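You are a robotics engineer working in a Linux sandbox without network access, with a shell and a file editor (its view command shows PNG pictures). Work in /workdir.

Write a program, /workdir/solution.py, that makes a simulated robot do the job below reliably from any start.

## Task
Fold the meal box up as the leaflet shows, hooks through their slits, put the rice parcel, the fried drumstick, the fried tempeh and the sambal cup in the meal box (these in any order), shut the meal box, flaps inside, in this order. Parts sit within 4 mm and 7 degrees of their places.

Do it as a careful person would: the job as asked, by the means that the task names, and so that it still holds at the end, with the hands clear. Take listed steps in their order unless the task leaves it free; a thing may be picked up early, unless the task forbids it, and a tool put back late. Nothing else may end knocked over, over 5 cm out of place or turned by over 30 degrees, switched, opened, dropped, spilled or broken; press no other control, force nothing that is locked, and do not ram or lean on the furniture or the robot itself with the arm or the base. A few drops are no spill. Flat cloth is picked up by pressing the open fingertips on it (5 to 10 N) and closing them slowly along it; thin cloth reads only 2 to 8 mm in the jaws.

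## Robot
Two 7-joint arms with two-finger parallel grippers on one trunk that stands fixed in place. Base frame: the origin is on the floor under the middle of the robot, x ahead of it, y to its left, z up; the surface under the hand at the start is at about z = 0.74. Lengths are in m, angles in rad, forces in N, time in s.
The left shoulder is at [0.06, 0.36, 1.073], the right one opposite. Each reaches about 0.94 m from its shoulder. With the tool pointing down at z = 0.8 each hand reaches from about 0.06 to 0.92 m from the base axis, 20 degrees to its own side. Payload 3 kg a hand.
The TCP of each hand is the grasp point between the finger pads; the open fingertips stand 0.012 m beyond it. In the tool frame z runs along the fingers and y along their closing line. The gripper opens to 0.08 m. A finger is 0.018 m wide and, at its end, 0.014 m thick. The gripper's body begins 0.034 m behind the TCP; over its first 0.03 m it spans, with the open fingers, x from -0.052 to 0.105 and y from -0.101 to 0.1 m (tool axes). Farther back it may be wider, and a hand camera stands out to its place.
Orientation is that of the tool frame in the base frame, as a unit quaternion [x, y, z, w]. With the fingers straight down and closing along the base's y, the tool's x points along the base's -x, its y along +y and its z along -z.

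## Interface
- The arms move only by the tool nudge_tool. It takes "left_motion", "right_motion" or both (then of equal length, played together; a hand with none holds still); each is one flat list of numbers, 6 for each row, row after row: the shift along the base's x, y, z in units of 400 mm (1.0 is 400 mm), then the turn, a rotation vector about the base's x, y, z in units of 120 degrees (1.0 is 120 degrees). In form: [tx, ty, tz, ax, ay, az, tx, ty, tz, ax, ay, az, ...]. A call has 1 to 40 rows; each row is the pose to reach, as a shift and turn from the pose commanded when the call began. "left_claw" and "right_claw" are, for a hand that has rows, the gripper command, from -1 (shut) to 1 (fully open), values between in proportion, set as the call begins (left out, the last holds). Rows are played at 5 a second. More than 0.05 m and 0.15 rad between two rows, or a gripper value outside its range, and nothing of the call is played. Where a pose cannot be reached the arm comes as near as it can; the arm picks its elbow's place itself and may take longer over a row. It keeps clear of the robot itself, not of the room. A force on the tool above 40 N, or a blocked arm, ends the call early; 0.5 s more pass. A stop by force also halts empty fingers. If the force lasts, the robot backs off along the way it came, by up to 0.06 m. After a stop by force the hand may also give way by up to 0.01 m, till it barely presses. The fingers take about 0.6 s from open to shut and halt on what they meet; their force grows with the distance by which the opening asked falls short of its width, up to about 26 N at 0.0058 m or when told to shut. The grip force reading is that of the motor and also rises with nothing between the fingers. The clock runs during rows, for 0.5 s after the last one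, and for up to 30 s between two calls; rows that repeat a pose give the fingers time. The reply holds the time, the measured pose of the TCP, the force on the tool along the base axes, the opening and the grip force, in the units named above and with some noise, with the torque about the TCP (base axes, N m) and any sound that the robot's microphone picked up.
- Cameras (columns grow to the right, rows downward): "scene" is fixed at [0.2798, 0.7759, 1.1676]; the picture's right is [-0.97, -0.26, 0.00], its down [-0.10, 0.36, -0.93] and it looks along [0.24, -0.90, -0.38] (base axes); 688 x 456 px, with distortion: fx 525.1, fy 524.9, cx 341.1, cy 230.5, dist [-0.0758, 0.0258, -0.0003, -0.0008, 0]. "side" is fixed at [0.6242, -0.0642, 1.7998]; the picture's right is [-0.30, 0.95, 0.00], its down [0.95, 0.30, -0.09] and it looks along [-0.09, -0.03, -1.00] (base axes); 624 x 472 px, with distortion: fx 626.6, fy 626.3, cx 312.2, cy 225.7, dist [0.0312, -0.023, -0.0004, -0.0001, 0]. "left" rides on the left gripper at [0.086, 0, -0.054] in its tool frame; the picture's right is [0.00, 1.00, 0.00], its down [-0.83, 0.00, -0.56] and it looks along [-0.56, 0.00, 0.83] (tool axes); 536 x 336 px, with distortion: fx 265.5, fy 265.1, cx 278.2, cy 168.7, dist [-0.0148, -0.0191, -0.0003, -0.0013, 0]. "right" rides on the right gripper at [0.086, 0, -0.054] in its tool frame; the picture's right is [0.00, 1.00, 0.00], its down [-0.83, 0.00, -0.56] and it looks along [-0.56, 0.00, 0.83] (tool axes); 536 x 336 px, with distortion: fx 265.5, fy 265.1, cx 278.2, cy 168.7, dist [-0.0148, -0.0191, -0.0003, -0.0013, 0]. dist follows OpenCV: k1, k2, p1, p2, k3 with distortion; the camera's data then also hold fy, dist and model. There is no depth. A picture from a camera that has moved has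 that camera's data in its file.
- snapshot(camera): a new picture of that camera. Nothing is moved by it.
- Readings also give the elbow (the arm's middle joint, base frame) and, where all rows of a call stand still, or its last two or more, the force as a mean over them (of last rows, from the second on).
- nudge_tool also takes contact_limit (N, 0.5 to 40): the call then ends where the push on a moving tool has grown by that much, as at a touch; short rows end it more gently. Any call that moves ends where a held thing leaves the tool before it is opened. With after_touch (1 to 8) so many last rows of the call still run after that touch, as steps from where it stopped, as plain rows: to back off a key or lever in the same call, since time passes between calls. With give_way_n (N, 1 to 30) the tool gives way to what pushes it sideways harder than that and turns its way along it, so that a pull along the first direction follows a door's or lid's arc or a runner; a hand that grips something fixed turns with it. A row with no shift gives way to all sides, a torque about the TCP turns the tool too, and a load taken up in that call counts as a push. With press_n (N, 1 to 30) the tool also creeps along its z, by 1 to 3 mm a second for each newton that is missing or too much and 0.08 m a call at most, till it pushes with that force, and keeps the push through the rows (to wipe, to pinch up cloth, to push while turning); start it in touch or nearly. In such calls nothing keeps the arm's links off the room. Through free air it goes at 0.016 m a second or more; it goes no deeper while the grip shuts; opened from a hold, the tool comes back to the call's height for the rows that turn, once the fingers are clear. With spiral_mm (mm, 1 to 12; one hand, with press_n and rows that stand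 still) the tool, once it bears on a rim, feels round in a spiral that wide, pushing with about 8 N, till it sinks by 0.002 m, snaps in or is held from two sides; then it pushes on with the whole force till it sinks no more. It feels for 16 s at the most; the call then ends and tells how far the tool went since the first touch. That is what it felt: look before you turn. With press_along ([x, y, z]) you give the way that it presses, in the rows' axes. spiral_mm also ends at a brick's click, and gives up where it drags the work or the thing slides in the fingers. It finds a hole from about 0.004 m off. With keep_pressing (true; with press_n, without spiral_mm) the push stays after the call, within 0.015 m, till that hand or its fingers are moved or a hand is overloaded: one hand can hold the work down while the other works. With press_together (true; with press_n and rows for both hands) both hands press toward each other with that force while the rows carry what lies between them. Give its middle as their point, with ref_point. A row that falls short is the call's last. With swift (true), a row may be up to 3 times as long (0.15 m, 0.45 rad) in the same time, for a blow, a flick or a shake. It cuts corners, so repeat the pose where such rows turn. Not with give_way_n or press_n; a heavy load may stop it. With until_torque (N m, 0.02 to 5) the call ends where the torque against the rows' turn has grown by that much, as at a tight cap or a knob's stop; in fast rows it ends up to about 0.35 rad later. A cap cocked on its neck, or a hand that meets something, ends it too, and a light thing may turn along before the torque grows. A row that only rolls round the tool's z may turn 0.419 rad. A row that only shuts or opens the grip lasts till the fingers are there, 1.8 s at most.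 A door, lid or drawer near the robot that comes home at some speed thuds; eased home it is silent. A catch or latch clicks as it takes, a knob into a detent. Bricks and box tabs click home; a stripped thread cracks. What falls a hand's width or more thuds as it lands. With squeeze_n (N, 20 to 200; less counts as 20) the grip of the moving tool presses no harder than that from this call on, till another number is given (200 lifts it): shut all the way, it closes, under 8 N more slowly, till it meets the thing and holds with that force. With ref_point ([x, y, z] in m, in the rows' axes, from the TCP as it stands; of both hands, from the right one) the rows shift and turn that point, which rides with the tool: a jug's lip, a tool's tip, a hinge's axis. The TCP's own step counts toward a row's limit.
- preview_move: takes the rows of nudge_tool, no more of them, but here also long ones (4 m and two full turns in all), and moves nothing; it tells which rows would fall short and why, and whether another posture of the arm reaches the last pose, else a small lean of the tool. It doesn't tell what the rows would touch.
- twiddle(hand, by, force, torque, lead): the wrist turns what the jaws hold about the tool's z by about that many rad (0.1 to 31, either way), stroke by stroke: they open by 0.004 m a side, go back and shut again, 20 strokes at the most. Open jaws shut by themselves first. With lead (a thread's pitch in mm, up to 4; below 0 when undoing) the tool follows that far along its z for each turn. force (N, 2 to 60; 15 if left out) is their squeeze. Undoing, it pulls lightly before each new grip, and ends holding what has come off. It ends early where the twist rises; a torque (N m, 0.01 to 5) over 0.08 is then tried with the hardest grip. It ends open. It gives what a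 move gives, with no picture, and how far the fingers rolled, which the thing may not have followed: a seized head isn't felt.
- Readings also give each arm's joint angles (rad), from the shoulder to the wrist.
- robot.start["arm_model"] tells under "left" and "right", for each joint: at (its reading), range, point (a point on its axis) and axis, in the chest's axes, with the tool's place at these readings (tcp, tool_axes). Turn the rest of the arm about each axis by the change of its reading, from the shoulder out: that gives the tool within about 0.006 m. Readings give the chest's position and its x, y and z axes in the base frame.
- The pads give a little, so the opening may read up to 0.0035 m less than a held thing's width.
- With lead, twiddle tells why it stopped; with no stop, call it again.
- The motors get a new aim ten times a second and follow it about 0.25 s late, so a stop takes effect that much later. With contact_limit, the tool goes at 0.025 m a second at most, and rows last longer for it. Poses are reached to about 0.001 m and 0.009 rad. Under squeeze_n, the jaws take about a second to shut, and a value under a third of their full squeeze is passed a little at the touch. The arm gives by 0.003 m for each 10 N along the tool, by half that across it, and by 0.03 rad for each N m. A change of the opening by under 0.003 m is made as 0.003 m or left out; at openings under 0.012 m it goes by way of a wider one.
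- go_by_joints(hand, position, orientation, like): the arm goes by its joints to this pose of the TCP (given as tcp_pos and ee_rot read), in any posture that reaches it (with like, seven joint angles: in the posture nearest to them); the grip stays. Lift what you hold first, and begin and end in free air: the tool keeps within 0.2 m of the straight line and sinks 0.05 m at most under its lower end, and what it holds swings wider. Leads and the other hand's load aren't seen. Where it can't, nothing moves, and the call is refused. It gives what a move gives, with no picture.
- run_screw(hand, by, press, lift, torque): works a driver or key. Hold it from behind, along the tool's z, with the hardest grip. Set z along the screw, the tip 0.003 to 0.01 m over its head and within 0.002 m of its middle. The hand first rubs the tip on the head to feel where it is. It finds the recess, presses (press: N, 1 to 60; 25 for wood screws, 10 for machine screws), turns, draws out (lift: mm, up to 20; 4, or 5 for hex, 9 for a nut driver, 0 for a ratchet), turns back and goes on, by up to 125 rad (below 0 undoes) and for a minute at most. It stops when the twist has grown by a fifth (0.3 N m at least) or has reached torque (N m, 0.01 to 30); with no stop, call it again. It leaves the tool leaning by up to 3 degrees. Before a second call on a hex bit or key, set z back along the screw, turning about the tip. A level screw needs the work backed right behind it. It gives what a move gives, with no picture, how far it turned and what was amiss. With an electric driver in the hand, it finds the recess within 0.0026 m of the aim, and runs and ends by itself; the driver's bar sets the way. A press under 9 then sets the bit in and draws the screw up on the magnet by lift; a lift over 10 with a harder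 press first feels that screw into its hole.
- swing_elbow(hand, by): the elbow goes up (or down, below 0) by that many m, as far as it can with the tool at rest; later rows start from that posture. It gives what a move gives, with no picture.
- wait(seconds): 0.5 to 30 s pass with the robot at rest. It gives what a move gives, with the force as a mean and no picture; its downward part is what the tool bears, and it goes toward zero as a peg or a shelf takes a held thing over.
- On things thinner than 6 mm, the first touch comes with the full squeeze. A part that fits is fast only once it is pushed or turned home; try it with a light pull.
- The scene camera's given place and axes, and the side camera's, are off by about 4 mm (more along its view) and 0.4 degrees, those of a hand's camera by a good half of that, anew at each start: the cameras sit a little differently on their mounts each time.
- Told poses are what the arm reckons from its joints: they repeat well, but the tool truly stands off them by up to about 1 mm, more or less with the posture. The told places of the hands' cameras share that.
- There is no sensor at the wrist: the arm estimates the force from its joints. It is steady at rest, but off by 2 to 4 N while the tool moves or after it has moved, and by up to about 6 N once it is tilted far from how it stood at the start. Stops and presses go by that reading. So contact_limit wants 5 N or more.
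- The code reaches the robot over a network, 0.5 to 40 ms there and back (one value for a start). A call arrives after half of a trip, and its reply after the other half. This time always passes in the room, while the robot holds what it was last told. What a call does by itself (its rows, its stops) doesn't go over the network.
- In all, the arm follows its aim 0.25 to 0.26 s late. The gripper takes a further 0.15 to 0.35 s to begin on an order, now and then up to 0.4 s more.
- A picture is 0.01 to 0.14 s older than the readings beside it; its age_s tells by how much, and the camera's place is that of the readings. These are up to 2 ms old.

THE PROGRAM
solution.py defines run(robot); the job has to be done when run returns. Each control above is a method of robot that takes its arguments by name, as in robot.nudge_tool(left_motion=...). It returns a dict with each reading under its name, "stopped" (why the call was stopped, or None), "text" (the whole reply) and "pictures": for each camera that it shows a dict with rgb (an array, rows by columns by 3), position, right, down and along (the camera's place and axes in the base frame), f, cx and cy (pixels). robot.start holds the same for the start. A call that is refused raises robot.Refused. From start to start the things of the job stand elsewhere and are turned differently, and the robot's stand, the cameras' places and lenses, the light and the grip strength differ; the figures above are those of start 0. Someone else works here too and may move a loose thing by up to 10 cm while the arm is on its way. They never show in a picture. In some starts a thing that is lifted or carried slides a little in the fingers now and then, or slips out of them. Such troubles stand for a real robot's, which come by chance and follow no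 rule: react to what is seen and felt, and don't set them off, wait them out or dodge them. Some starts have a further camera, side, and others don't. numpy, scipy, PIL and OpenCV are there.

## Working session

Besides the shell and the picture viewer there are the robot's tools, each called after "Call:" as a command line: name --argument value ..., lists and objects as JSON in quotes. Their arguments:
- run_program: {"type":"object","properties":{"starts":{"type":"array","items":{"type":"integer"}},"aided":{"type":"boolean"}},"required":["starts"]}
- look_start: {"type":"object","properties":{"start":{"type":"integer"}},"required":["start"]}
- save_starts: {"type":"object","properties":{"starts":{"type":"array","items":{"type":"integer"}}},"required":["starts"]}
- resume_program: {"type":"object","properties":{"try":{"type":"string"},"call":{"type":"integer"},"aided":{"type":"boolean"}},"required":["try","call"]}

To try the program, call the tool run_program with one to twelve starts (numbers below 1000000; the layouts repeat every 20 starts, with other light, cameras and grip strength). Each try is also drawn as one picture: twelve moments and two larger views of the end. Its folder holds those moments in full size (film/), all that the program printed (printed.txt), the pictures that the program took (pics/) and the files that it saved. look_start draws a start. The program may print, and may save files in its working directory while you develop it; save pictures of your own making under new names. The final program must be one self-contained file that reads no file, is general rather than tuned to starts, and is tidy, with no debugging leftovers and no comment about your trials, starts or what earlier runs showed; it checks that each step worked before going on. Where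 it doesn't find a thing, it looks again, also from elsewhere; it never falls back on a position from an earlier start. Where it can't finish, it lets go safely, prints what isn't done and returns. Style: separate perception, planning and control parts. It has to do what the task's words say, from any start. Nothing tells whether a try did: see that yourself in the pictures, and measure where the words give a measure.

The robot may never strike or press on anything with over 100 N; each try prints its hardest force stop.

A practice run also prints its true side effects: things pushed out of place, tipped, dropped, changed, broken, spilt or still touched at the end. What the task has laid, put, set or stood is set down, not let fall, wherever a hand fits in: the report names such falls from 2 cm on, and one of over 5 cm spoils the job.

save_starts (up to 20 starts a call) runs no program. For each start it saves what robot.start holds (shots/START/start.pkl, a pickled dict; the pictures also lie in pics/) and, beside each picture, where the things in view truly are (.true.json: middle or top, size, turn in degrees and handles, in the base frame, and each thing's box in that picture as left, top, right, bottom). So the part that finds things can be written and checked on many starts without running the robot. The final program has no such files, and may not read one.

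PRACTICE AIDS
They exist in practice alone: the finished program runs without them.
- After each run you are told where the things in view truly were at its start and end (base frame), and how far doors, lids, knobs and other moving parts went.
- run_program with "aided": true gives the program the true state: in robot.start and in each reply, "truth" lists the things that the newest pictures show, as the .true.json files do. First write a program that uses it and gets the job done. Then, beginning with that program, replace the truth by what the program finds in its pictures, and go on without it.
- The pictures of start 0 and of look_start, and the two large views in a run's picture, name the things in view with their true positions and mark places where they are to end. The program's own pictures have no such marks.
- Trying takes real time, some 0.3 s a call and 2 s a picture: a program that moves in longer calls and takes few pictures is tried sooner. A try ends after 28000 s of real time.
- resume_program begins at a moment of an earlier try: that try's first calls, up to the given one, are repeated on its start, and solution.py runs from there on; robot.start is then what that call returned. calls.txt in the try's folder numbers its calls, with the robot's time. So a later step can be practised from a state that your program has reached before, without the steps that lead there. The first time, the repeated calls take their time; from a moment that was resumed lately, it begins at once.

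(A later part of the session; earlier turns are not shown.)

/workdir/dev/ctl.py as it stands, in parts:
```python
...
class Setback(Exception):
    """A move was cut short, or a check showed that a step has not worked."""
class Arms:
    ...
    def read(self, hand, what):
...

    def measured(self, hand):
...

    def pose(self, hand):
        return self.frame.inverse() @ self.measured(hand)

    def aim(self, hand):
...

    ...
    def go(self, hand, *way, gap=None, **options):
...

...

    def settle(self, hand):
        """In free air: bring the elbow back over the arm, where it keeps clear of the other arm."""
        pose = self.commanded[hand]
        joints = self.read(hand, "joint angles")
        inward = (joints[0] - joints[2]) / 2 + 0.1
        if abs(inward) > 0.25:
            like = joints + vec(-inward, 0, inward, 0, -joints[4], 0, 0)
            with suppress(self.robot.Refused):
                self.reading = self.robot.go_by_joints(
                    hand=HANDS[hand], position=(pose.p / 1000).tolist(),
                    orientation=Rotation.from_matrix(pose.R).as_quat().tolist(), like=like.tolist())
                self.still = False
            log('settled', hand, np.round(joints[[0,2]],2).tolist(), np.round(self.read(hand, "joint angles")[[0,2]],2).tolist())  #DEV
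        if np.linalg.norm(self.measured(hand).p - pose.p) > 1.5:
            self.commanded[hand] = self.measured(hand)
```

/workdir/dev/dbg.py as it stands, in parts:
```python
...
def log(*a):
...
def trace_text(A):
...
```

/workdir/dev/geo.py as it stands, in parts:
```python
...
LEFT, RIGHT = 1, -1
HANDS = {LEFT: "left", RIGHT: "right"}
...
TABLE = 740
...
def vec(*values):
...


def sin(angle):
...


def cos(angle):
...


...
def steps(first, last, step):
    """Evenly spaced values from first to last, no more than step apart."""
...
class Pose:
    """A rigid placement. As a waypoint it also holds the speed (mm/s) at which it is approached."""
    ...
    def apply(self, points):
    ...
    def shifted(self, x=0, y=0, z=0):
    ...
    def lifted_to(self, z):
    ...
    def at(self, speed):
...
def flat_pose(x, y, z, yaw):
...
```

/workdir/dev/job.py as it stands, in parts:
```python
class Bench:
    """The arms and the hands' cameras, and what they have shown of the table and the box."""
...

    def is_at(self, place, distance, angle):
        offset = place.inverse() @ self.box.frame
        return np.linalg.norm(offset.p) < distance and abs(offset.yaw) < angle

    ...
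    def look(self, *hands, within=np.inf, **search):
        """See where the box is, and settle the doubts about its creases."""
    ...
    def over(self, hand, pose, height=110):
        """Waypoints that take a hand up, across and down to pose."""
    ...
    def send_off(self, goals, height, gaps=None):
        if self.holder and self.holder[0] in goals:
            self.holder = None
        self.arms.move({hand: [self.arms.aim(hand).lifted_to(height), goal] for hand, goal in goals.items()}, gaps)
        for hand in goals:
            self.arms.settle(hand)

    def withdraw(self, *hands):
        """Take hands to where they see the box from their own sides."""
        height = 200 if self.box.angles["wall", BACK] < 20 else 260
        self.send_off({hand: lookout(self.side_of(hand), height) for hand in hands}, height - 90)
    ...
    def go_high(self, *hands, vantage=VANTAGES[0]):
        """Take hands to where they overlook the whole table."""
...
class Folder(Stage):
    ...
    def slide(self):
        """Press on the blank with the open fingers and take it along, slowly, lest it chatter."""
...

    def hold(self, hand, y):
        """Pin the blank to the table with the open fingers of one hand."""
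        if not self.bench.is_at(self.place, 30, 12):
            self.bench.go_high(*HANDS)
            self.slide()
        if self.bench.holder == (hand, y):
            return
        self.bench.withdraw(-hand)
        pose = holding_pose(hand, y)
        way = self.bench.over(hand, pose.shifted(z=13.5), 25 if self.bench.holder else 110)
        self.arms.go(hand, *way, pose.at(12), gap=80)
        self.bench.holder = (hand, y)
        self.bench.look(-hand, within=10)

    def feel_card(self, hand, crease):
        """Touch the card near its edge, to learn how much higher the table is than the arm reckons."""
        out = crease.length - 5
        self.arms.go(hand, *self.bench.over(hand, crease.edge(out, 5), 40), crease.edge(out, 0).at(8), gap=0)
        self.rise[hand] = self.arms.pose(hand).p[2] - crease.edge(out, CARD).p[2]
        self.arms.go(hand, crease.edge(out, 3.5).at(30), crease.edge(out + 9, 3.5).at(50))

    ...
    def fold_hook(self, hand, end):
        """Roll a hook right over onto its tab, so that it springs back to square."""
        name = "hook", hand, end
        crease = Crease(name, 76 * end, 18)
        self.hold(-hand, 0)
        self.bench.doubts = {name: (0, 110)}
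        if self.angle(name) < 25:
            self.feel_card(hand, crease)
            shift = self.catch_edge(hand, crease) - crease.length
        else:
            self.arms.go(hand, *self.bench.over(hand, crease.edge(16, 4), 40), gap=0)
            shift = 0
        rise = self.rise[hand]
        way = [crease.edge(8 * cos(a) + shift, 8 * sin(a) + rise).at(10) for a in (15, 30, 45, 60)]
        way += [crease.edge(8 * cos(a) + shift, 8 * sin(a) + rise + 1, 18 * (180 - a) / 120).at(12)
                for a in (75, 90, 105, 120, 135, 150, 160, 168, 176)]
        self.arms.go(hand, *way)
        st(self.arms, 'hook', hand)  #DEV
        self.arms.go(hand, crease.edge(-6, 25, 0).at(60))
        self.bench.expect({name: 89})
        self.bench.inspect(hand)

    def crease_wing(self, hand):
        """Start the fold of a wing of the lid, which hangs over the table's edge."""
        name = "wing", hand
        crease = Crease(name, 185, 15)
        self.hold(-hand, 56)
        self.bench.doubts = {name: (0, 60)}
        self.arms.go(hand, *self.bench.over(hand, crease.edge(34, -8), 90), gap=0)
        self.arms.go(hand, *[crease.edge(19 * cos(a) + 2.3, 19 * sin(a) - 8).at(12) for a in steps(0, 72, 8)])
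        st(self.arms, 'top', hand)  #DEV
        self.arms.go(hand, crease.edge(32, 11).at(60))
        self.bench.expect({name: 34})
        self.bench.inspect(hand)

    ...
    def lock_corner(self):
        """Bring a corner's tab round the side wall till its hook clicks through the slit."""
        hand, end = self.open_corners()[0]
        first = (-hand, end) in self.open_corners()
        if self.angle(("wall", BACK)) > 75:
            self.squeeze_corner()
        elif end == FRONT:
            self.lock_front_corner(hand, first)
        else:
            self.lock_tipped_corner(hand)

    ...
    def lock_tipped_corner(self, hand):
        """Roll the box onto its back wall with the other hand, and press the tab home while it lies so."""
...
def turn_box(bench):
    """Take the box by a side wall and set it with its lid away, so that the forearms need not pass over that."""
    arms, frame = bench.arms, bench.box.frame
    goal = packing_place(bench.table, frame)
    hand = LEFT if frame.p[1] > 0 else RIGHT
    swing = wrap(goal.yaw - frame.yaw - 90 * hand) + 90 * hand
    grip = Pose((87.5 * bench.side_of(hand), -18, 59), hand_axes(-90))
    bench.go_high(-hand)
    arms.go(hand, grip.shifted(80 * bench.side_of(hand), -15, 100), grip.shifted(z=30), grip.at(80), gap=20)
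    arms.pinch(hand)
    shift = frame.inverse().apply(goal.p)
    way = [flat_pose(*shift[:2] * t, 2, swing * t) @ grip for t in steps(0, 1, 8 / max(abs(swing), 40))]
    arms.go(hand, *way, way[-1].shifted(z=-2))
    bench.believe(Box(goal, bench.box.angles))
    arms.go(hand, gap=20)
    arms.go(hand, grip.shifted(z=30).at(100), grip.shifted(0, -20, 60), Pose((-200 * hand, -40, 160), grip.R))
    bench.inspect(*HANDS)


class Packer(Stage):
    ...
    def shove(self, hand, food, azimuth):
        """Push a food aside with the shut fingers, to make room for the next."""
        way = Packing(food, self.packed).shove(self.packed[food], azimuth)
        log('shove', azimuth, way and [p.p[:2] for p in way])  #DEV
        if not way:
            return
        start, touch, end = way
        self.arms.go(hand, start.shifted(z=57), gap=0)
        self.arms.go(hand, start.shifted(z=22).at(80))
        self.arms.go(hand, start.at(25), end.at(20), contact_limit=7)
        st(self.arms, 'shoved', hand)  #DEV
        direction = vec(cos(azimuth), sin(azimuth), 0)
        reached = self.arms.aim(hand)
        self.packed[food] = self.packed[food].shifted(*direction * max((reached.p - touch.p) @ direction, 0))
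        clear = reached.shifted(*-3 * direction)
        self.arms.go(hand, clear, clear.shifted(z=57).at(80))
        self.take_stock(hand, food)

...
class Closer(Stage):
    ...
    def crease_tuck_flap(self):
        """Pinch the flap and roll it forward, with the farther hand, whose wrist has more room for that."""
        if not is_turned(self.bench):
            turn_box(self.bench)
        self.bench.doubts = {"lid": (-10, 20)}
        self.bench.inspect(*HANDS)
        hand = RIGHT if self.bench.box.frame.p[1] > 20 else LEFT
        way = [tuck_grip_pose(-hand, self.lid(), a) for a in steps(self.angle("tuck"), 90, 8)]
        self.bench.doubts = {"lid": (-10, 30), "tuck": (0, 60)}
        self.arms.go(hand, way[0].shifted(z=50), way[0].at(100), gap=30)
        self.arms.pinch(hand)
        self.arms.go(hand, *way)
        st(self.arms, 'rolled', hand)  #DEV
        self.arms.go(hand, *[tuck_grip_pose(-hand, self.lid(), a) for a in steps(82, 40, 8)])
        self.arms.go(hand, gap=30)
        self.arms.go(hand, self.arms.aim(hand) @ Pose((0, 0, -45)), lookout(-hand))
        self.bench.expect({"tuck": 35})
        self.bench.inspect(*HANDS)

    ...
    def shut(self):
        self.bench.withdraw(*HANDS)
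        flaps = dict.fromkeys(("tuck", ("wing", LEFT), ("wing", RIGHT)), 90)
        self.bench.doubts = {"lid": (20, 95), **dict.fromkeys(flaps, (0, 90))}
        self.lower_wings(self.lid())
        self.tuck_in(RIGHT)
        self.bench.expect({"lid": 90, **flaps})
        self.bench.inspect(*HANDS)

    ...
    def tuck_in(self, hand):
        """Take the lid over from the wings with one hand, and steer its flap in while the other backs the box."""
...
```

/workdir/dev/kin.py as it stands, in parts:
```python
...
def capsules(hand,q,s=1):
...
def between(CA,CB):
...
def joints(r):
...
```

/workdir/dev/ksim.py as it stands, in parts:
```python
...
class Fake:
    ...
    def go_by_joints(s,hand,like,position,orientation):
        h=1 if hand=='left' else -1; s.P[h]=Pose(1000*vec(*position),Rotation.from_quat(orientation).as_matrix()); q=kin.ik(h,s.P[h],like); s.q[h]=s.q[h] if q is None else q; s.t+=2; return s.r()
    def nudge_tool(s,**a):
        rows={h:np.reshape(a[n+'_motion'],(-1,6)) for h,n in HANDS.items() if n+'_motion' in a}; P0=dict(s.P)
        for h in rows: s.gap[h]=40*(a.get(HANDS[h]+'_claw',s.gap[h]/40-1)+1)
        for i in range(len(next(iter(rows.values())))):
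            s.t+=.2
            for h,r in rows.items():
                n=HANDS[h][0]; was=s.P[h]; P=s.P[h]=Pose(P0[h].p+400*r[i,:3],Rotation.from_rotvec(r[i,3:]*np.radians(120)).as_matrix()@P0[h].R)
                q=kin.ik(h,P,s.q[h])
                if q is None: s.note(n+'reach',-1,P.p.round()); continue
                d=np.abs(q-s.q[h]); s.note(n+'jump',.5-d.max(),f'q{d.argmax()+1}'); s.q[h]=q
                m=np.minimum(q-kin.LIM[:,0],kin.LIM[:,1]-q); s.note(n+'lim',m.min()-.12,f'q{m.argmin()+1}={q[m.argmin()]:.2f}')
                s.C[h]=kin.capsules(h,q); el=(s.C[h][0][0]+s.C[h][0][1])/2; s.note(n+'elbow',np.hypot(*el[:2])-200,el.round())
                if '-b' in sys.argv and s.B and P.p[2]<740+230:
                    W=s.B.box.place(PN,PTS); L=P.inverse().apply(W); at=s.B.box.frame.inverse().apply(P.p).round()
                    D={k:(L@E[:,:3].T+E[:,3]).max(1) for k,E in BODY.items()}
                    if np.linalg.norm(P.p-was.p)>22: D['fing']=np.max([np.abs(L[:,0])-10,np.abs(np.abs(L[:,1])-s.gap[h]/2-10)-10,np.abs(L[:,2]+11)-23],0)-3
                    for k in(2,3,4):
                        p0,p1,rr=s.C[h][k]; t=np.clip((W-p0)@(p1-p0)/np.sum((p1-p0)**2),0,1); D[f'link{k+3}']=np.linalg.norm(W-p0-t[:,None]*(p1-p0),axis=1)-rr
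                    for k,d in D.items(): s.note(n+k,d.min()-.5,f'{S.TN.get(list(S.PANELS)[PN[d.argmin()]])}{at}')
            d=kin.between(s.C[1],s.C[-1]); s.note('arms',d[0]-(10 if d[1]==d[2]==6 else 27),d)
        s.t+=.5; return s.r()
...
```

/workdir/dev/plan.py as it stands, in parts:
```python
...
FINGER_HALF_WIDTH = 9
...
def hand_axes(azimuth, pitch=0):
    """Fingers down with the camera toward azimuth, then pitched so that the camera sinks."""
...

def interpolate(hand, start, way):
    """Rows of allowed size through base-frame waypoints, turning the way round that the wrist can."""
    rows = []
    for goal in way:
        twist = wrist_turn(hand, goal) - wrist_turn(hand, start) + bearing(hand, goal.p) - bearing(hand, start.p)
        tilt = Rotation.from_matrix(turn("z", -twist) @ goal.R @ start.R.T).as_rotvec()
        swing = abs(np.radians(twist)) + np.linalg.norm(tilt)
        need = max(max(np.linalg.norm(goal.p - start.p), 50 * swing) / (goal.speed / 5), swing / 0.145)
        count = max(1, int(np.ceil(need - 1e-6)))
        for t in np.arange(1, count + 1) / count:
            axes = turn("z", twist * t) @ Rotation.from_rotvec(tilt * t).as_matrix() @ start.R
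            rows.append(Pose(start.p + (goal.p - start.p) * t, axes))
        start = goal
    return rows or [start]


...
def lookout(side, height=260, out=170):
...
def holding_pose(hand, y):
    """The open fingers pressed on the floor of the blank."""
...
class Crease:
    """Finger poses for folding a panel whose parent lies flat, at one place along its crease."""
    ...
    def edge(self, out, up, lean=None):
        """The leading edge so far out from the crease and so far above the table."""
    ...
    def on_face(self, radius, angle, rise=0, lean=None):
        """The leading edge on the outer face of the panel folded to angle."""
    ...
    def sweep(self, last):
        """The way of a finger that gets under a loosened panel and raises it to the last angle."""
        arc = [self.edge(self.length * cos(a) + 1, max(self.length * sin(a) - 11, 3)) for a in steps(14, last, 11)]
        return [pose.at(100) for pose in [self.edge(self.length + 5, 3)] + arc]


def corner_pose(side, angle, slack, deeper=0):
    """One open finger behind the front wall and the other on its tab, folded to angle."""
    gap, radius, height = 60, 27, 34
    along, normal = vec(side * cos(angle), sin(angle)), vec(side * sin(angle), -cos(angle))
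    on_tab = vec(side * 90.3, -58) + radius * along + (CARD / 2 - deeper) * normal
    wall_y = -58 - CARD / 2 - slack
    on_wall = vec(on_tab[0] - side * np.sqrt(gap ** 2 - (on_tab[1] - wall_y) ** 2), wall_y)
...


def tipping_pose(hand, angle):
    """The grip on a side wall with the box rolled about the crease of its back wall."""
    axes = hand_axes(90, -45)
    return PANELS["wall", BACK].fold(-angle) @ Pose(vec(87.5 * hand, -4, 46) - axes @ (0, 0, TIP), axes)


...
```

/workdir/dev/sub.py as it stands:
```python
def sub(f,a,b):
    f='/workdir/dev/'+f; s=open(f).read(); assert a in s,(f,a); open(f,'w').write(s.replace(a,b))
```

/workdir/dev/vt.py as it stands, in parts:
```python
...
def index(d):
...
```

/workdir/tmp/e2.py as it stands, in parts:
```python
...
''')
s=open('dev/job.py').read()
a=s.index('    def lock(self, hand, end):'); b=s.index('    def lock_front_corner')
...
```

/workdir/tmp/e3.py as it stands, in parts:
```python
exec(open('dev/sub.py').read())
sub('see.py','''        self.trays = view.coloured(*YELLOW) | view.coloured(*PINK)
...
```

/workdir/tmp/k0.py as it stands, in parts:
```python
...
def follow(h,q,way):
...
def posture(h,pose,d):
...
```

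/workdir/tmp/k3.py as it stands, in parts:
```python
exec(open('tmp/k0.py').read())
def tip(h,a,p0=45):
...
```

```bash
cd /workdir && cat > tmp/e4.py <<'E'
exec(open('dev/sub.py').read())
sub('ctl.py','''        """In free air: bring the elbow back over the arm, where it keeps clear of the other arm."""''',
'''        """In free air: bring the elbow out, away from the other arm; the more so where that has to reach across."""''')
sub('ctl.py','''(joints[0] - joints[2]) / 2 + 0.1
        if abs(inward) > 0.25:''','''(joints[0] - joints[2]) / 2 + np.clip(0.2 + hand * self.frame.p[1] / 200, 0.2, 0.9)
        if not -0.4 < inward < 0.25:''')
sub('plan.py','axes = hand_axes(90, -45)','axes = hand_axes(-90, 45)')
sub('plan.py','''        arc = [self.edge(self.length * cos(a) + 1, max(self.length * sin(a) - 11, 3)) for a in steps(14, last, 11)]
        return [pose.at(100) for pose in [self.edge(self.length + 5, 3)] + arc]''','''        low = 4 + 2 * FINGER_HALF_WIDTH * sin(max(-self.lean, 0))
        arc = [self.edge(self.length * cos(a) + 1, max(self.length * sin(a) - 11, low)) for a in steps(14, last, 11)]
        return [pose.at(100) for pose in [self.edge(self.length + 5, low)] + arc]''')
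sub('plan.py','''def corner_pose(''','''def wing_crease(table, frame, side):
    """A wing's crease, at a place that is well beyond the table's edge."""
    return Crease(("wing", side), np.clip(frame.apply((125 * side, 0, 0))[0] - table.edge + 28, 160, 195), 15)


def corner_pose(''')
sub('job.py','''        crease = Crease(name, 185, 15)
        self.hold(-hand, 56)
''','''        self.hold(-hand, 56)
        crease = wing_crease(self.bench.table, self.bench.box.frame, hand)
''')
sub('job.py','''            self.lock_tipped_corner(hand)''','''            self.lock_tipped_corner(self.bench.nearer_hand())''')
sub('job.py','''    def is_at(self''','''    def nearer_hand(self):
        return LEFT if self.box.frame.p[1] > 0 else RIGHT

    def is_at(self''')
sub('job.py','hand = LEFT if frame.p[1] > 0 else RIGHT','hand = bench.nearer_hand()')
sub('job.py','hand = RIGHT if self.bench.box.frame.p[1] > 20 else LEFT','hand = -self.bench.nearer_hand()')
sub('job.py','self.tuck_in(RIGHT)','self.tuck_in(-self.bench.nearer_hand())')
sub('job.py','self.arms.go(hand, start.shifted(z=57), gap=0)','self.arms.go(hand, self.arms.aim(hand).shifted(y=-35), start.shifted(0, -18, 80), start.shifted(z=57).at(80), gap=0)')
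E
python3 tmp/e4.py; python3 dev/mk.py; (python3 dev/ksim.py 0 1 2 3 4 5 6 7 8 9 > tmp/o1 &  python3 dev/ksim.py 10 11 12 13 14 15 16 17 18 19 > tmp/o2; wait); cat tmp/o1 tmp/o2
```

```text
L0 e340 at [470.   0.] slides 1 t545
    10 ljump -0.05 q1 t195
    21 arms -18.00 (9, 5, 5) t537
L1 e340 at [470. -10.] slides 1 t563
    21 arms -18.00 (9, 5, 5) t552
L2 e440 at [545. -15.] slides 2 t583
    16 ljump -0.07 q3 t416
    21 arms -18.00 (9, 5, 5) t572
L3 e340 at [470.   0.] slides 1 t540
    2 lelbow -43.37 [  -8.  156. 1319.] t29
    4 rjump -0.11 q5 t82
    9 ljump -0.01 q5 t178
    21 arms -18.00 (9, 5, 5) t532
L4 e340 at [470.   0.] slides 2 t592
    4 rjump -0.11 q5 t126
    10 ljump -0.05 q1 t235
    21 arms -18.00 (9, 5, 5) t583
L5 e440 at [555.   0.] slides 2 t571
    2 relbow -63.72 [  55. -125. 1300.] t67
    16 ljump -0.01 q5 t395
    21 arms -18.00 (9, 5, 5) t560
L6 e340 at [ 460. -120.] slides 2 t598
    2 rjump -0.13 q5 t95; rlim -0.05 q4=2.97 t96; relbow -3.44 [ -35. -193. 1337.] t85
    3 rjump -0.10 q5 t101
    4 rjump -0.20 q1 t123; arms -75.00 (-48, 4, 3) t141
    5 rjump -0.26 q5 t150
    6 rjump -0.48 q5 t173; rlim -0.06 q3=2.80 t171; relbow -11.69 [ 110. -153. 1321.] t164
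    7 rlim -0.09 q4=3.01 t188; relbow -51.40 [  69. -132. 1307.] t183
    8 rjump -0.24 q5 t191; rlim -0.03 q4=2.94 t201
    13 arms -20.00 (7, 4, 2) t297; rjump -0.10 q5 t280
    15 rjump -0.23 q5 t403; relbow -2.50 [ -75. -183. 1312.] t368
    17 relbow -30.71 [ -88. -145. 1269.] t458
    18 rjump -0.16 q5 t530; rlim -0.02 q4=2.93 t522; relbow -42.14 [ -38. -153. 1306.] t510
    21 ljump -0.03 q7 t574; arms -18.00 (9, 5, 5) t587
L7 e340 at [470.   0.] slides 2 t571
    1 lelbow -5.99 [ -99.  167. 1283.] t58
    4 rjump -0.11 q5 t116
    10 ljump -0.05 q1 t225
    21 arms -18.00 (9, 5, 5) t562
L8 e440 at [555.   0.] slides 1 t545
    2 lelbow -49.09 [  64.  136. 1311.] t44; rjump -0.03 q5 t72
    21 arms -18.00 (9, 5, 5) t537
L9 e340 at [470.  -5.] slides 1 t544
    10 ljump -0.02 q1 t197
    21 arms -18.00 (9, 5, 5) t535
L10 e440 at [555. -95.] slides 1 t557
    2 rjump -0.06 q3 t60
    15 rjump -0.09 q1 t377; relbow -24.99 [ -35. -171. 1322.] t339
    16 rjump -0.03 q2 t379
    17 relbow -4.50 [-100. -168. 1284.] t427
    18 relbow -15.91 [ -67. -171. 1308.] t471
    21 arms -18.00 (9, 5, 5) t547
L11 e340 at [ 470. -140.] slides 2 t606
    1 rjump -0.11 q5 t57; rlim -0.04 q3=2.79 t71
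    2 arms -9.00 (18, 4, 5) t76; rjump -0.08 q5 t102; rlim -0.03 q4=2.95 t103
    3 rjump -0.05 q5 t108
    4 rjump -0.21 q1 t128; arms -81.00 (-54, 4, 3) t147
    5 rjump -0.25 q5 t155
    6 rjump -0.44 q5 t178; rlim -0.07 q3=2.81 t176; relbow -0.19 [ 125. -156. 1320.] t169
    7 rjump -0.01 q3 t193; rlim -0.10 q4=3.02 t193; relbow -37.52 [  67. -148. 1322.] t191
    8 rjump -0.21 q5 t196; rlim -0.01 q4=2.93 t206
    13 arms -25.00 (2, 4, 2) t304; rjump -0.12 q5 t287
    15 rjump -0.39 q5 t407; relbow -38.88 [ -28. -159. 1315.] t374
    17 relbow -48.18 [ -79. -130. 1259.] t462
    18 rjump -0.13 q5 t526; rlim -0.00 q4=2.92 t526; relbow -67.99 [ -26. -129. 1288.] t516
    21 arms -18.00 (9, 5, 5) t595
L12 e440 at [535.  55.] slides 1 t539
    21 arms -18.00 (9, 5, 5) t531
L13 e390 at [ 515. -135.] slides 2 t596
    1 rjump -0.00 q3 t50
    3 arms -36.00 (-9, 4, 3) t119
    4 rjump -0.03 q5 t129
    5 rjump -0.17 q5 t149
    6 rjump -0.02 q5 t163
    7 relbow -3.15 [  42. -192. 1353.] t180
    13 arms -39.00 (-12, 4, 2) t296
    15 rjump -0.14 q5 t402; relbow -37.19 [ -63. -150. 1291.] t368
    21 arms -18.00 (9, 5, 5) t587
L14 e390 at [505. -35.] slides 2 t576
    21 arms -18.00 (9, 5, 5) t567
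L15 e440 at [ 510. -160.] slides 2 t593
    2 rjump -0.04 q3 t98; relbow -5.45 [  16. -194. 1351.] t87
    5 rjump -0.12 q5 t150
    6 rjump -0.06 q5 t163
    7 rlim -0.03 q4=2.95 t188; relbow -12.76 [  36. -184. 1347.] t181
    8 rjump -0.06 q5 t202
    13 arms -38.00 (-11, 4, 2) t297
    14 relbow -76.77 [  77.  -96. 1265.] t352
    15 rjump -0.10 q3 t401; relbow -106.35 [ -19.  -92. 1242.] t364
    18 rlim -0.04 q3=2.78 t497
    21 arms -18.00 (9, 5, 5) t582
L16 e390 at [ 510. -100.] slides 1 t546
    3 arms -24.00 (3, 3, 3) t86
    5 rjump -0.10 q1 t128
    7 rjump -0.12 q3 t156
    15 relbow -14.17 [ -40. -181. 1328.] t336
    16 rjump -0.01 q2 t373
    17 relbow -11.25 [ -97. -162. 1280.] t423
    18 relbow -23.82 [ -40. -172. 1321.] t464
    21 arms -18.00 (9, 5, 5) t538
L17 e440 at [555.   0.] slides 1 t549
    17 llim -0.08 q7=2.04 t436
    21 arms -18.00 (9, 5, 5) t540
L18 e390 at [520.   0.] slides 1 t558
    2 lelbow -56.04 [  32.  140. 1313.] t43
    21 arms -18.00 (9, 5, 5) t549
L19 e390 at [520. -35.] slides 2 t587
    2 lelbow -41.97 [  56.  148. 1321.] t81
    21 arms -18.00 (9, 5, 5) t578
```

```bash
cd /workdir && cat > tmp/k4.py <<'E'
exec(open('tmp/k0.py').read())
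def ops(h):
    s=Crease(('side',h),0); fw=Crease(('wall',-1),40*h,0,1); fw2=Crease(('wall',-1),87.3*h,-10,1); w=Crease(('wing',h),165,15); t=Crease(('tab',h,1),88)
    return {'side':(40,[s.edge(53,40),s.edge(60,2),s.on_face(46,90),s.on_face(46,135),s.on_face(46,168)]),
      'hookF':(0,[Crease(('hook',h,-1),-76,18).edge(*a) for a in((6,40),(4,5))]),'hookB':(0,[Crease(('hook',h,1),76,18).edge(*a) for a in((6,40),(4,5))]),
      'wing':(56,[w.edge(34,90),w.edge(34,-8),w.edge(8,10)]),
      'fwall':(56,[Pose((120*h,-110,130),hand_axes(90)),fw.edge(53,40),fw.edge(60,2),fw.edge(40,37),fw2.edge(63,7),fw2.edge(3,47)]),
      'corner':(56,[corner_pose(h,0,0).lifted_to(110)]+[corner_pose(h,a,0) for a in(0,45,90)])}
DS=(.6,0,-.6,-1.2,-1.8)
for X,Y in((470,-150),(540,-150),(470,-70),(470,0),(560,0),(470,70),(470,150),(540,150)):
    F=flat_pose(X,Y,740,90); P={(h,d):posture(h,F@lookout(h,200),d) for h in HANDS for d in DS}
    for h in HANDS:
        o=f'{X} {Y:4d} {HANDS[h][0]}'; H={(y,d):capsules(-h,follow(-h,P[-h,d],[F@holding_pose(-h,y).shifted(z=z) for z in(100,8)])[-1]) for y in(0,40,56) for d in DS}
        for n,(y,way) in ops(h).items():
            W=[capsules(h,q) for q in follow(h,P[h,0],[F@p for p in way])[2:]]
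            o+=f' |{n}'+''.join(f'{min(between(w,H[y,d])[0]+20*(between(w,H[y,d])[1:]==(6,6)) for w in W):4d}' for d in DS)
        print(o)
E
python3 tmp/k4.py
```

```text
470 -150 l |side  38  38  38  38  38 |hookF  70  70  70  70  70 |hookB -20   8  36  61  70 |wing -43 -18  16  44  59 |fwall  34  34  34  34  34 |corner  36  36  36  36  36
470 -150 r |side  32  32  32  32  32 |hookF  70  70  70  70  70 |hookB  70  70  70  70  70 |wing  60  60  60  60  60 |fwall   7   7   7   7   7 |corner  22  22  22  22  22
540 -150 l |side  38  38  38  38  38 |hookF  66  70  70  70  70 |hookB -21   1  23  43  57 |wing -41 -23   0  22  37 |fwall  34  34  34  34  34 |corner  36  36  36  36  36
540 -150 r |side  15  15  15  15  15 |hookF  51  51  51  51  51 |hookB  70  70  70  70  70 |wing  60  60  60  60  60 |fwall  -2  -2  -2  -2  -2 |corner  17  17  17  17  17
470  -70 l |side  38  38  38  38  38 |hookF  70  70  70  70  70 |hookB   8  35  60  70  70 |wing -15  16  45  60  60 |fwall  34  34  34  34  34 |corner  36  36  36  36  36
470  -70 r |side  38  38  38  38  38 |hookF  70  70  70  70  70 |hookB  70  70  70  70  70 |wing  60  60  60  60  60 |fwall  18  18  18  18  18 |corner  33  33  33  33  33
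470    0 l |side  38  38  38  38  38 |hookF  70  70  70  70  70 |hookB  29  54  70  70  70 |wing   9  37  60  60  60 |fwall  34  34  34  34  34 |corner  36  36  36  36  36
470    0 r |side  38  38  38  38  38 |hookF  70  70  70  70  70 |hookB  70  70  70  70  70 |wing  60  60  60  60  60 |fwall  27  27  27  27  27 |corner  36  36  36  36  36
560    0 l |side  38  38  38  38  38 |hookF  70  70  70  70  70 |hookB  17  37  56  70  70 |wing  -7  15  36  53  60 |fwall  34  34  34  34  34 |corner  36  36  36  36  36
560    0 r |side  38  38  38  38  38 |hookF  64  64  64  64  64 |hookB  67  70  70  70  70 |wing  49  60  60  60  60 |fwall  11  11  11  11  11 |corner  31  31  31  31  31
470   70 l |side  38  38  38  38  38 |hookF  70  70  70  70  70 |hookB  46  67  70  70  70 |wing  28  51  60  60  60 |fwall  34  34  34  34  34 |corner  36  36  36  36  36
470   70 r |side  38  38  38  38  38 |hookF  70  70  70  70  70 |hookB  61  70  70  70  70 |wing  43  60  60  60  60 |fwall  34  34  34  34  34 |corner  36  36  36  36  36
470  150 l |side  38  38  38  38  38 |hookF  70  70  70  70  70 |hookB  62  70  70  70  70 |wing  43  60  60  60  60 |fwall  34  34  34  34  34 |corner  36  36  36  36  36
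470  150 r |side  38  38  38  38  38 |hookF  70  70  70  70  70 |hookB  37  61  70  70  70 |wing  12  40  60  60  60 |fwall  34  34  34  34  34 |corner  36  36  36  36  36
540  150 l |side  38  38  38  38  38 |hookF  70  70  70  70  70 |hookB  51  68  70  70  70 |wing  29  49  60  60  60 |fwall  34  34  34  34  34 |corner  36  36  36  36  36
540  150 r |side  38  38  38  38  38 |hookF  65  70  70  70  70 |hookB  37  55  70  70  70 |wing  14  35  55  60  60 |fwall  30  30  30  30  30 |corner  36  36  36  36  36
```

```bash
cd /workdir && grep -i -c refus runs/051_start9/calls.txt; grep go_by runs/051_start9/calls.txt | head -8; cat > dev/x10.py <<'E'
def run(robot):
    B=Bench(robot); A=B.arms; B.go_high(*HANDS)
    def show(tag): log(tag,A.reading['time'],A.reading['right_joint angles'],(1000*A.read(-1,'elbow')).round(),(A.measured(-1).p-A.commanded[-1].p),A.reading['text'].split('\n')[0][:90] if not A.reading['text'].startswith('time') else '')
    def gbj(q3):
        j=A.read(-1,'joint angles'); P=A.commanded[-1]; like=j+vec(j[2]-q3,0,q3-j[2],0,0,0,0)
        try: A.reading=robot.go_by_joints(hand='right',position=(P.p/1000).tolist(),orientation=Rotation.from_matrix(P.R).as_quat().tolist(),like=like.tolist()); show(f'gbj {q3}')
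        except robot.Refused as e: log('refused',e)
    def sw(by):
        try: A.reading=robot.swing_elbow(hand='right',by=by); show(f'swing {by}')
        except robot.Refused as e: log('refused',e)
    for X,Y,z in((470,-150,60),(555,0,130)):
        A.frame=flat_pose(X,Y,TABLE,90); A.go(-1,holding_pose(-1,0).shifted(z=z)); show('at')
        sw(-.01); sw(-.02); sw(.1); sw(-.01)
        for q3 in(.3,.6,.9,1.2,0,-.3): gbj(q3)
        gbj(.4); sw(-.01); sw(-.02)
E
python3 dev/mk.py x10.py
```

```text
0
31 60.7 s go_by_joints
45 84.7 s go_by_joints
94 171.6 s go_by_joints
141 250.7 s go_by_joints
142 251.9 s go_by_joints
147 254.8 s go_by_joints
202 353.3 s go_by_joints
203 354.1 s go_by_joints
```

Call:
run_program --starts '[11]' --aided true

```text
start 11: the program ran to its end; ended at 39 s after 31 calls; force stops 0; side effects: none; picture: runs/052_start11/film.png
truly, at the start (base frame, m): meal box middle [0.545, -0.189, 0.741], turned -41.0 degrees; rice parcel middle [0.455, -0.44, 0.76], turned 71.0 degrees; meal box inside top [0.545, -0.189, 0.741], turned -41.0 degrees; fried drumstick middle [0.539, 0.202, 0.759], turned -50.0 degrees; fried tempeh middle [0.473, 0.138, 0.753], turned -64.0 degrees; sambal cup middle [0.547, -0.464, 0.757], turned 75.0 degrees; pink tray middle [0.494, -0.45, 0.746], turned 75.0 degrees; meal box left lid wing middle [0.587, 0.004, 0.741], turned to 0.0 degrees (shut 90.0, open 0.0); meal box back left corner tab middle [0.52, -0.053, 0.741], turned to 0.0 degrees (shut 90.0, open 0.0); meal box back left hook middle [0.494, -0.042, 0.741], turned to 0.0 degrees (shut 90.0, open 0.0); meal box lid middle [0.659, -0.059, 0.741], turned to -0.0 degrees (shut 90.0, open 0.0); meal box front right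 corner tab middle [0.57, -0.325, 0.741], turned to 0.0 degrees (shut 90.0, open 0.0); meal box tuck flap middle [0.706, -0.006, 0.741], turned to 0.0 degrees (shut 90.0, open 0.0); meal box back wall middle [0.603, -0.123, 0.741], turned to -0.0 degrees (shut 90.0, open 0.0); meal box front right hook middle [0.596, -0.335, 0.741], turned to 0.0 degrees (shut 90.0, open 0.0); yellow tray middle [0.526, 0.176, 0.746], turned -58.0 degrees
truly, at the end (base frame, m): meal box middle [0.545, -0.189, 0.741], turned -41.0 degrees; rice parcel middle [0.455, -0.44, 0.76], turned 71.0 degrees; meal box inside top [0.545, -0.189, 0.741], turned -41.0 degrees; fried drumstick middle [0.539, 0.202, 0.759], turned -50.0 degrees; fried tempeh middle [0.473, 0.138, 0.753], turned -64.0 degrees; sambal cup middle [0.547, -0.464, 0.757], turned 75.0 degrees; meal box back left corner tab middle [0.52, -0.053, 0.741], turned to 0.0 degrees (shut 90.0, open 0.0); meal box back left hook middle [0.494, -0.042, 0.741], turned to 0.0 degrees (shut 90.0, open 0.0); meal box left lid wing middle [0.587, 0.004, 0.741], turned to 0.0 degrees (shut 90.0, open 0.0); meal box back wall middle [0.603, -0.123, 0.741], turned to -0.0 degrees (shut 90.0, open 0.0); meal box lid middle [0.659, -0.059, 0.741], turned to -0.0 degrees (shut 90.0, open 0.0); meal box left wall middle [0.457, -0.111, 0.741], turned to 0.0 degrees (shut 90.0, open 0.0); meal box tuck flap middle [0.706, -0.006, 0.741], turned to 0.0 degrees (shut 90.0, open 0.0); meal box right lid wing middle [0.731, -0.122, 0.741], turned to 0.0 degrees (shut 90.0, open 0.0); meal box back right corner tab middle [0.683, -0.197, 0.741], turned to 0.0 degrees (shut 90.0, open 0.0); meal box front left hook middle [0.393, -0.157, 0.741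], turned to 0.0 degrees (shut 90.0, open 0.0)
truly, parts that move: meal box left lid wing turns from 90 (shut) to 0 (open) degrees: 0 at the start, 0 to 0 on the way, 0 at the end; meal box back left corner tab turns from 90 (shut) to 0 (open) degrees: 0 at the start, 0 to 0 on the way, 0 at the end; meal box back left hook turns from 90 (shut) to 0 (open) degrees: 0 at the start, 0 to 0 on the way, 0 at the end; meal box lid turns from 90 (shut) to 0 (open) degrees: -0 at the start, -0 to -0 on the way, -0 at the end; meal box front right corner tab turns from 90 (shut) to 0 (open) degrees: 0 at the start, 0 to 0 on the way, 0 at the end; meal box tuck flap turns from 90 (shut) to 0 (open) degrees: 0 at the start, 0 to 0 on the way, 0 at the end; meal box back wall turns from 90 (shut) to 0 (open) degrees: -0 at the start, -0 to -0 on the way, -0 at the end; meal box front right hook turns from 90 (shut) to 0 (open) degrees: 0 at the start, 0 to 0 on the way, 0 at the end
```

```bash
cd /workdir && dev/L
```

```text
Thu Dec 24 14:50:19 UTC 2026
== /workdir/runs/052_start11
settled 1 [0.31, -0.1] [-0.01, 0.13]
at 7.9 [0.199, 0.265, 0.154, 2.604, 0.113, 0.25, -1.337] [ 216. -316. 1356.] [-0.2  0.6  0.1] 
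swing -0.01 9.2 [-0.272, 0.316, 0.532, 2.597, -0.344, 0.265, -1.0] [ 231. -364. 1351.] [-0.3 -0.6 -0.2] 
swing -0.02 10.5 [-0.646, 0.445, 0.84, 2.55, -0.768, 0.374, -0.696] [ 245. -423. 1335.] [0.4 0.1 0.3] 
swing 0.1 11.7 [-0.344, 0.333, 0.593, 2.587, -0.41, 0.286, -0.951] [ 234. -373. 1349.] [0.3 0.5 0.2] 
swing -0.01 12.7 [-0.503, 0.38, 0.721, 2.571, -0.595, 0.321, -0.817] [ 240. -397. 1343.] [ 0.2 -0.1  0. ] 
gbj 0.3 13.8 [-0.293, 0.323, 0.552, 2.592, -0.356, 0.276, -0.99] [ 232. -367. 1351.] [-0.5 -0.1 -0.5] 
gbj 0.6 14.5 [-0.291, 0.321, 0.55, 2.592, -0.36, 0.276, -0.988] [ 232. -366. 1351.] [-0.4  0.  -0.4] 
gbj 0.9 15.4 [-0.429, 0.358, 0.661, 2.578, -0.513, 0.304, -0.876] [ 237. -385. 1346.] [0.2 0.1 0.1] 
gbj 1.2 16.4 [-0.621, 0.431, 0.819, 2.555, -0.737, 0.361, -0.717] [ 244. -418. 1336.] [-0.3 -0.2  0. ] 
gbj 0 17.9 [-0.141, 0.295, 0.429, 2.599, -0.213, 0.264, -1.091] [ 227. -349. 1354.] [ 0.  -0.2 -0.1] 
gbj -0.3 19.3 [0.286, 0.264, 0.079, 2.599, 0.171, 0.26, -1.37] [ 213. -308. 1357.] [-0.2  0.2  0. ] 
gbj 0.4 20.3 [0.093, 0.271, 0.239, 2.602, -0.003, 0.257, -1.243] [ 219. -326. 1356.] [-0.2  0.4  0.1] 
swing -0.01 21.6 [-0.283, 0.319, 0.543, 2.59, -0.367, 0.279, -0.979] [ 232. -366. 1351.] [ 0.  -0.5 -0.1] 
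swing -0.02 22.8 [-0.668, 0.457, 0.859, 2.546, -0.805, 0.387, -0.667] [ 246. -427. 1333.] [ 0.  -0.5 -0.1] 
at 24.3 [-0.375, 0.616, 0.935, 2.093, -0.656, 0.74, -0.599] [ 291. -380. 1303.] [-0.6  0.1 -0.4] 
swing -0.01 25.2 [-0.405, 0.637, 0.969, 2.093, -0.696, 0.749, -0.574] [ 294. -387. 1299.] [-0.6 -0.3 -0.4] 
swing -0.02 26.1 [-0.51, 0.757, 1.094, 2.075, -0.859, 0.834, -0.48] [ 309. -415. 1277.] [-0.6 -0.3 -0.5] 
swing 0.1 27.6 [0.01, 0.429, 0.532, 2.128, -0.262, 0.623, -0.857] [ 256. -316. 1331.] [-0.6  0.  -0.1] 
swing -0.01 28.6 [-0.098, 0.461, 0.641, 2.122, -0.358, 0.641, -0.792] [ 264. -331. 1327.] [-0.6 -0.4 -0.4] 
gbj 0.3 29.7 [0.094, 0.41, 0.447, 2.129, -0.195, 0.616, -0.901] [ 250. -306. 1333.] [-0.6  0.  -0.2] 
gbj 0.6 30.6 [0.03, 0.424, 0.513, 2.128, -0.25, 0.623, -0.864] [ 254. -314. 1331.] [-0.5 -0.2  0. ] 
gbj 0.9 31.6 [-0.166, 0.489, 0.712, 2.117, -0.422, 0.654, -0.749] [ 270. -341. 1323.] [-0.3  0.1 -0.1] 
gbj 1.2 32.7 [-0.393, 0.623, 0.951, 2.098, -0.675, 0.733, -0.588] [ 292. -383. 1302.] [-0.2 -0.4 -0.1] 
gbj 0 34.2 [0.098, 0.41, 0.443, 2.128, -0.183, 0.616, -0.915] [ 250. -306. 1333.] [-0.1  0.1 -0.1] 
gbj -0.3 35.6 [0.531, 0.368, 0.014, 2.135, 0.094, 0.602, -1.103] [ 224. -262. 1338.] [-0.4 -0.1  0. ] 
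gbj 0.4 36.7 [0.333, 0.377, 0.209, 2.136, -0.035, 0.6, -1.014] [ 235. -281. 1337.] [-0.5 -0.3 -0.5] 
swing -0.01 37.9 [0.0, 0.431, 0.543, 2.129, -0.278, 0.62, -0.848] [ 256. -318. 1331.] [-0.5 -0.4 -0.5] 
swing -0.02 39.0 [-0.293, 0.552, 0.843, 2.108, -0.56, 0.689, -0.661] [ 281. -363. 1313.] [ 0.2 -0.4 -0.2] 
```

```bash
cd /workdir; cat > tmp/e5.py <<'E'
exec(open('dev/sub.py').read())
s=open('dev/ctl.py').read(); s=s[:s.index('    def settle')]+'''    def go_by_joints(self, hand, pose, like):
        """In free air: to a pose in the base frame, in the posture nearest to these joint angles."""
        try:
            self.reading = self.robot.go_by_joints(
                hand=HANDS[hand], position=(pose.p / 1000).tolist(),
                orientation=Rotation.from_matrix(pose.R).as_quat().tolist(), like=like.tolist())
        except self.robot.Refused as refusal:
            raise Setback(f"a move was refused: {refusal}")
        self.still = False
        trace_text(self)  #DEV
        self.commanded[hand] = pose
        if self.reading["stopped"] or np.linalg.norm(self.measured(hand).p - pose.p) > 3:
            self.commanded = {each: self.measured(each) for each in HANDS}
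            raise Setback("an arm fell short of its pose")

    def settle(self, hand, spread):
        """In free air: swing the elbow out or in, till the third joint leads the first by spread."""
        for _ in range(3):
            joints = self.read(hand, "joint angles")
            lack = spread - (joints[2] - joints[0])
            if abs(lack) < 0.3:
                break
            self.go_by_joints(hand, self.commanded[hand], joints + 0.6 * lack * vec(-1, 0, 1, 0, 0, 0, 0))
'''
open('dev/ctl.py','w').write(s)
sub('plan.py','''def interpolate(''','''def elbow_spread(hand, frame, wide=False):
    """The posture that keeps an arm's wrist out of the other's way, for a box at frame.

    Wide suits an arm that holds the blank while the other works nearer to the robot.
    """
    own_side = np.clip(hand * frame.p[1] / 150, 0, 1.1)
    return 0.9 + 0.9 * own_side if wide else -0.1 - 0.7 * own_side


def interpolate(''')
sub('job.py','''        for hand in goals:
            self.arms.settle(hand)
''','''        for hand in goals:
            self.settle(hand)

    def settle(self, hand, wide=False):
        self.arms.settle(hand, elbow_spread(hand, self.box.frame, wide))
''')
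sub('job.py','''                self.arms.settle(hand)
            pose''','''                self.bench.settle(hand)
            pose''')
s=open('dev/job.py').read()
a=s.index('    def hold(self'); b=s.index('    def feel_card')
s=s[:a]+'''    def hold(self, hand, y, wide=False):
        """Pin the blank to the table with the open fingers of one hand."""
        if not self.bench.is_at(self.place, 30, 12):
            self.bench.go_high(*HANDS)
            self.slide()
        if self.bench.holder == (hand, y, wide):
            return
        self.bench.withdraw(-hand)
        pose = holding_pose(hand, y)
        self.arms.go(hand, *self.bench.over(hand, pose.lifted_to(85), 85), gap=80)
        self.bench.settle(hand, wide)
        self.arms.go(hand, pose.shifted(z=14).at(150), pose.at(10))
        self.bench.holder = hand, y, wide
        self.bench.look(-hand, within=10)

'''+s[b:]
s=s.replace('self.hold(-hand, 0)','self.hold(-hand, 0, wide=True)').replace('''self.hold(-hand, 56)
        crease''','''self.hold(-hand, 56, wide=True)
        crease''').replace('''self.hold(-hand, 56)
        self.bench.doubts = {name''','''self.hold(-hand, 56, wide=True)
        self.bench.doubts = {name''')
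open('dev/job.py','w').write(s)
sub('ksim.py',"s.q[h]=s.q[h] if q is None else q;","s.q[h]=s.q[h] if q is None else q; s.C[h]=kin.capsules(h,s.q[h]);")
sub('ksim.py',"(10 if d[1]==d[2]==6 else 27)","(8 if d[1]==d[2]>=5 else 25)")
sub('ksim.py',"'jump',.5-","'jump',.65-")
sub('ksim.py',"np.hypot(*el[:2])-200","np.hypot(*el[:2])-170")
E
python3 tmp/e5.py; python3 dev/mk.py; cat > dev/K <<'E'
#!/bin/bash
cd /workdir; (python3 dev/ksim.py "$@" 0 1 2 3 4 5 6 7 8 9 > tmp/o1 2>&1 &  python3 dev/ksim.py "$@" 10 11 12 13 14 15 16 17 18 19 > tmp/o2 2>&1; wait); cat tmp/o1 tmp/o2 | awk '/^L/{h=$0;next} {if(h)print h; h=""; print}'
E
chmod +x dev/K; dev/K
```

```text
L2 e440 at [545. -15.] slides 2 t635
    13 arms -1.00 (24, 4, 3) t326
L6 e340 at [ 460. -120.] slides 2 t654
    2 rlim -0.11 q4=3.03 t96
    4 arms -31.00 (-6, 4, 3) t141
    7 rlim -0.13 q4=3.04 t196
    8 rlim -0.03 q4=2.95 t210
    13 arms -8.00 (17, 4, 3) t324
    15 rjump -0.09 q5 t447
    18 rlim -0.02 q4=2.94 t576
    21 arms -38.00 (-13, 4, 2) t640
L10 e440 at [555. -95.] slides 1 t599
    4 arms -22.00 (3, 4, 3) t116
    13 arms -10.00 (15, 4, 3) t301
    21 arms -25.00 (0, 4, 2) t588
L11 e340 at [ 470. -140.] slides 2 t654
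    2 arms -7.00 (18, 4, 5) t74; rlim -0.09 q4=3.00 t103
    3 arms -8.00 (17, 3, 3) t123
    4 arms -31.00 (-6, 4, 3) t148
    7 rlim -0.13 q4=3.05 t204
    8 rlim -0.02 q4=2.93 t217
    13 arms -11.00 (14, 4, 3) t331
    14 rlim -0.13 q1=2.87 t400
    18 rlim -0.02 q4=2.94 t578
    21 arms -39.00 (-14, 4, 2) t640
L12 e440 at [535.  55.] slides 1 t593
    13 rlim -1.44 q6=-1.90 t320; relbow -62.28 [  80.  -72. 1227.] t315; rreach -1.00 [527. -32. 814.] t316
    14 rlim -1.39 q7=3.34 t341
    15 rlim -1.80 q7=3.76 t401; rreach -1.00 [540.  40. 980.] t393
    16 rreach -1.00 [550.  55. 962.] t412; rlim -1.67 q7=3.63 t412
    17 rlim -1.35 q7=3.30 t463
    18 rlim -1.94 q7=3.89 t532; rreach -1.00 [531.  52. 980.] t533
    19 rreach -1.00 [550.  55. 925.] t534; arms -1.00 (24, 5, 3) t542; rjump -0.04 q7 t535; rlim -1.86 q7=3.81 t543; relbow -122.66 [  32.  -35. 1062.] t542
    20 rlim -0.59 q6=-1.04 t549
    21 rlim -0.59 q6=-1.05 t590; arms -39.00 (-14, 3, 3) t582
L13 e390 at [ 515. -135.] slides 2 t634
    4 arms -22.00 (3, 4, 3) t141
    13 arms -13.00 (12, 4, 3) t322
    21 arms -43.00 (-18, 4, 2) t622
L14 e390 at [505. -35.] slides 2 t628
    13 arms -1.00 (24, 4, 3) t321
    21 arms -4.00 (21, 4, 2) t616
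L15 e440 at [ 510. -160.] slides 2 t635
    1 relbow -22.44 [ -76. -126. 1256.] t62
    3 arms -11.00 (14, 3, 3) t119
    4 arms -52.00 (-27, 4, 3) t143
    7 rlim -0.04 q4=2.95 t199
    13 arms -13.00 (12, 4, 3) t327
    19 lelbow -7.34 [ 136.   89. 1238.] t582
    21 arms -50.00 (-25, 4, 2) t621
L16 e390 at [ 510. -100.] slides 1 t600
    4 arms -21.00 (4, 4, 3) t105
    13 arms -9.00 (16, 4, 3) t290
    21 arms -31.00 (-6, 4, 2) t589
L19 e390 at [520. -35.] slides 2 t643
    13 arms -3.00 (22, 4, 3) t339
    21 arms -3.00 (22, 4, 2) t631
```

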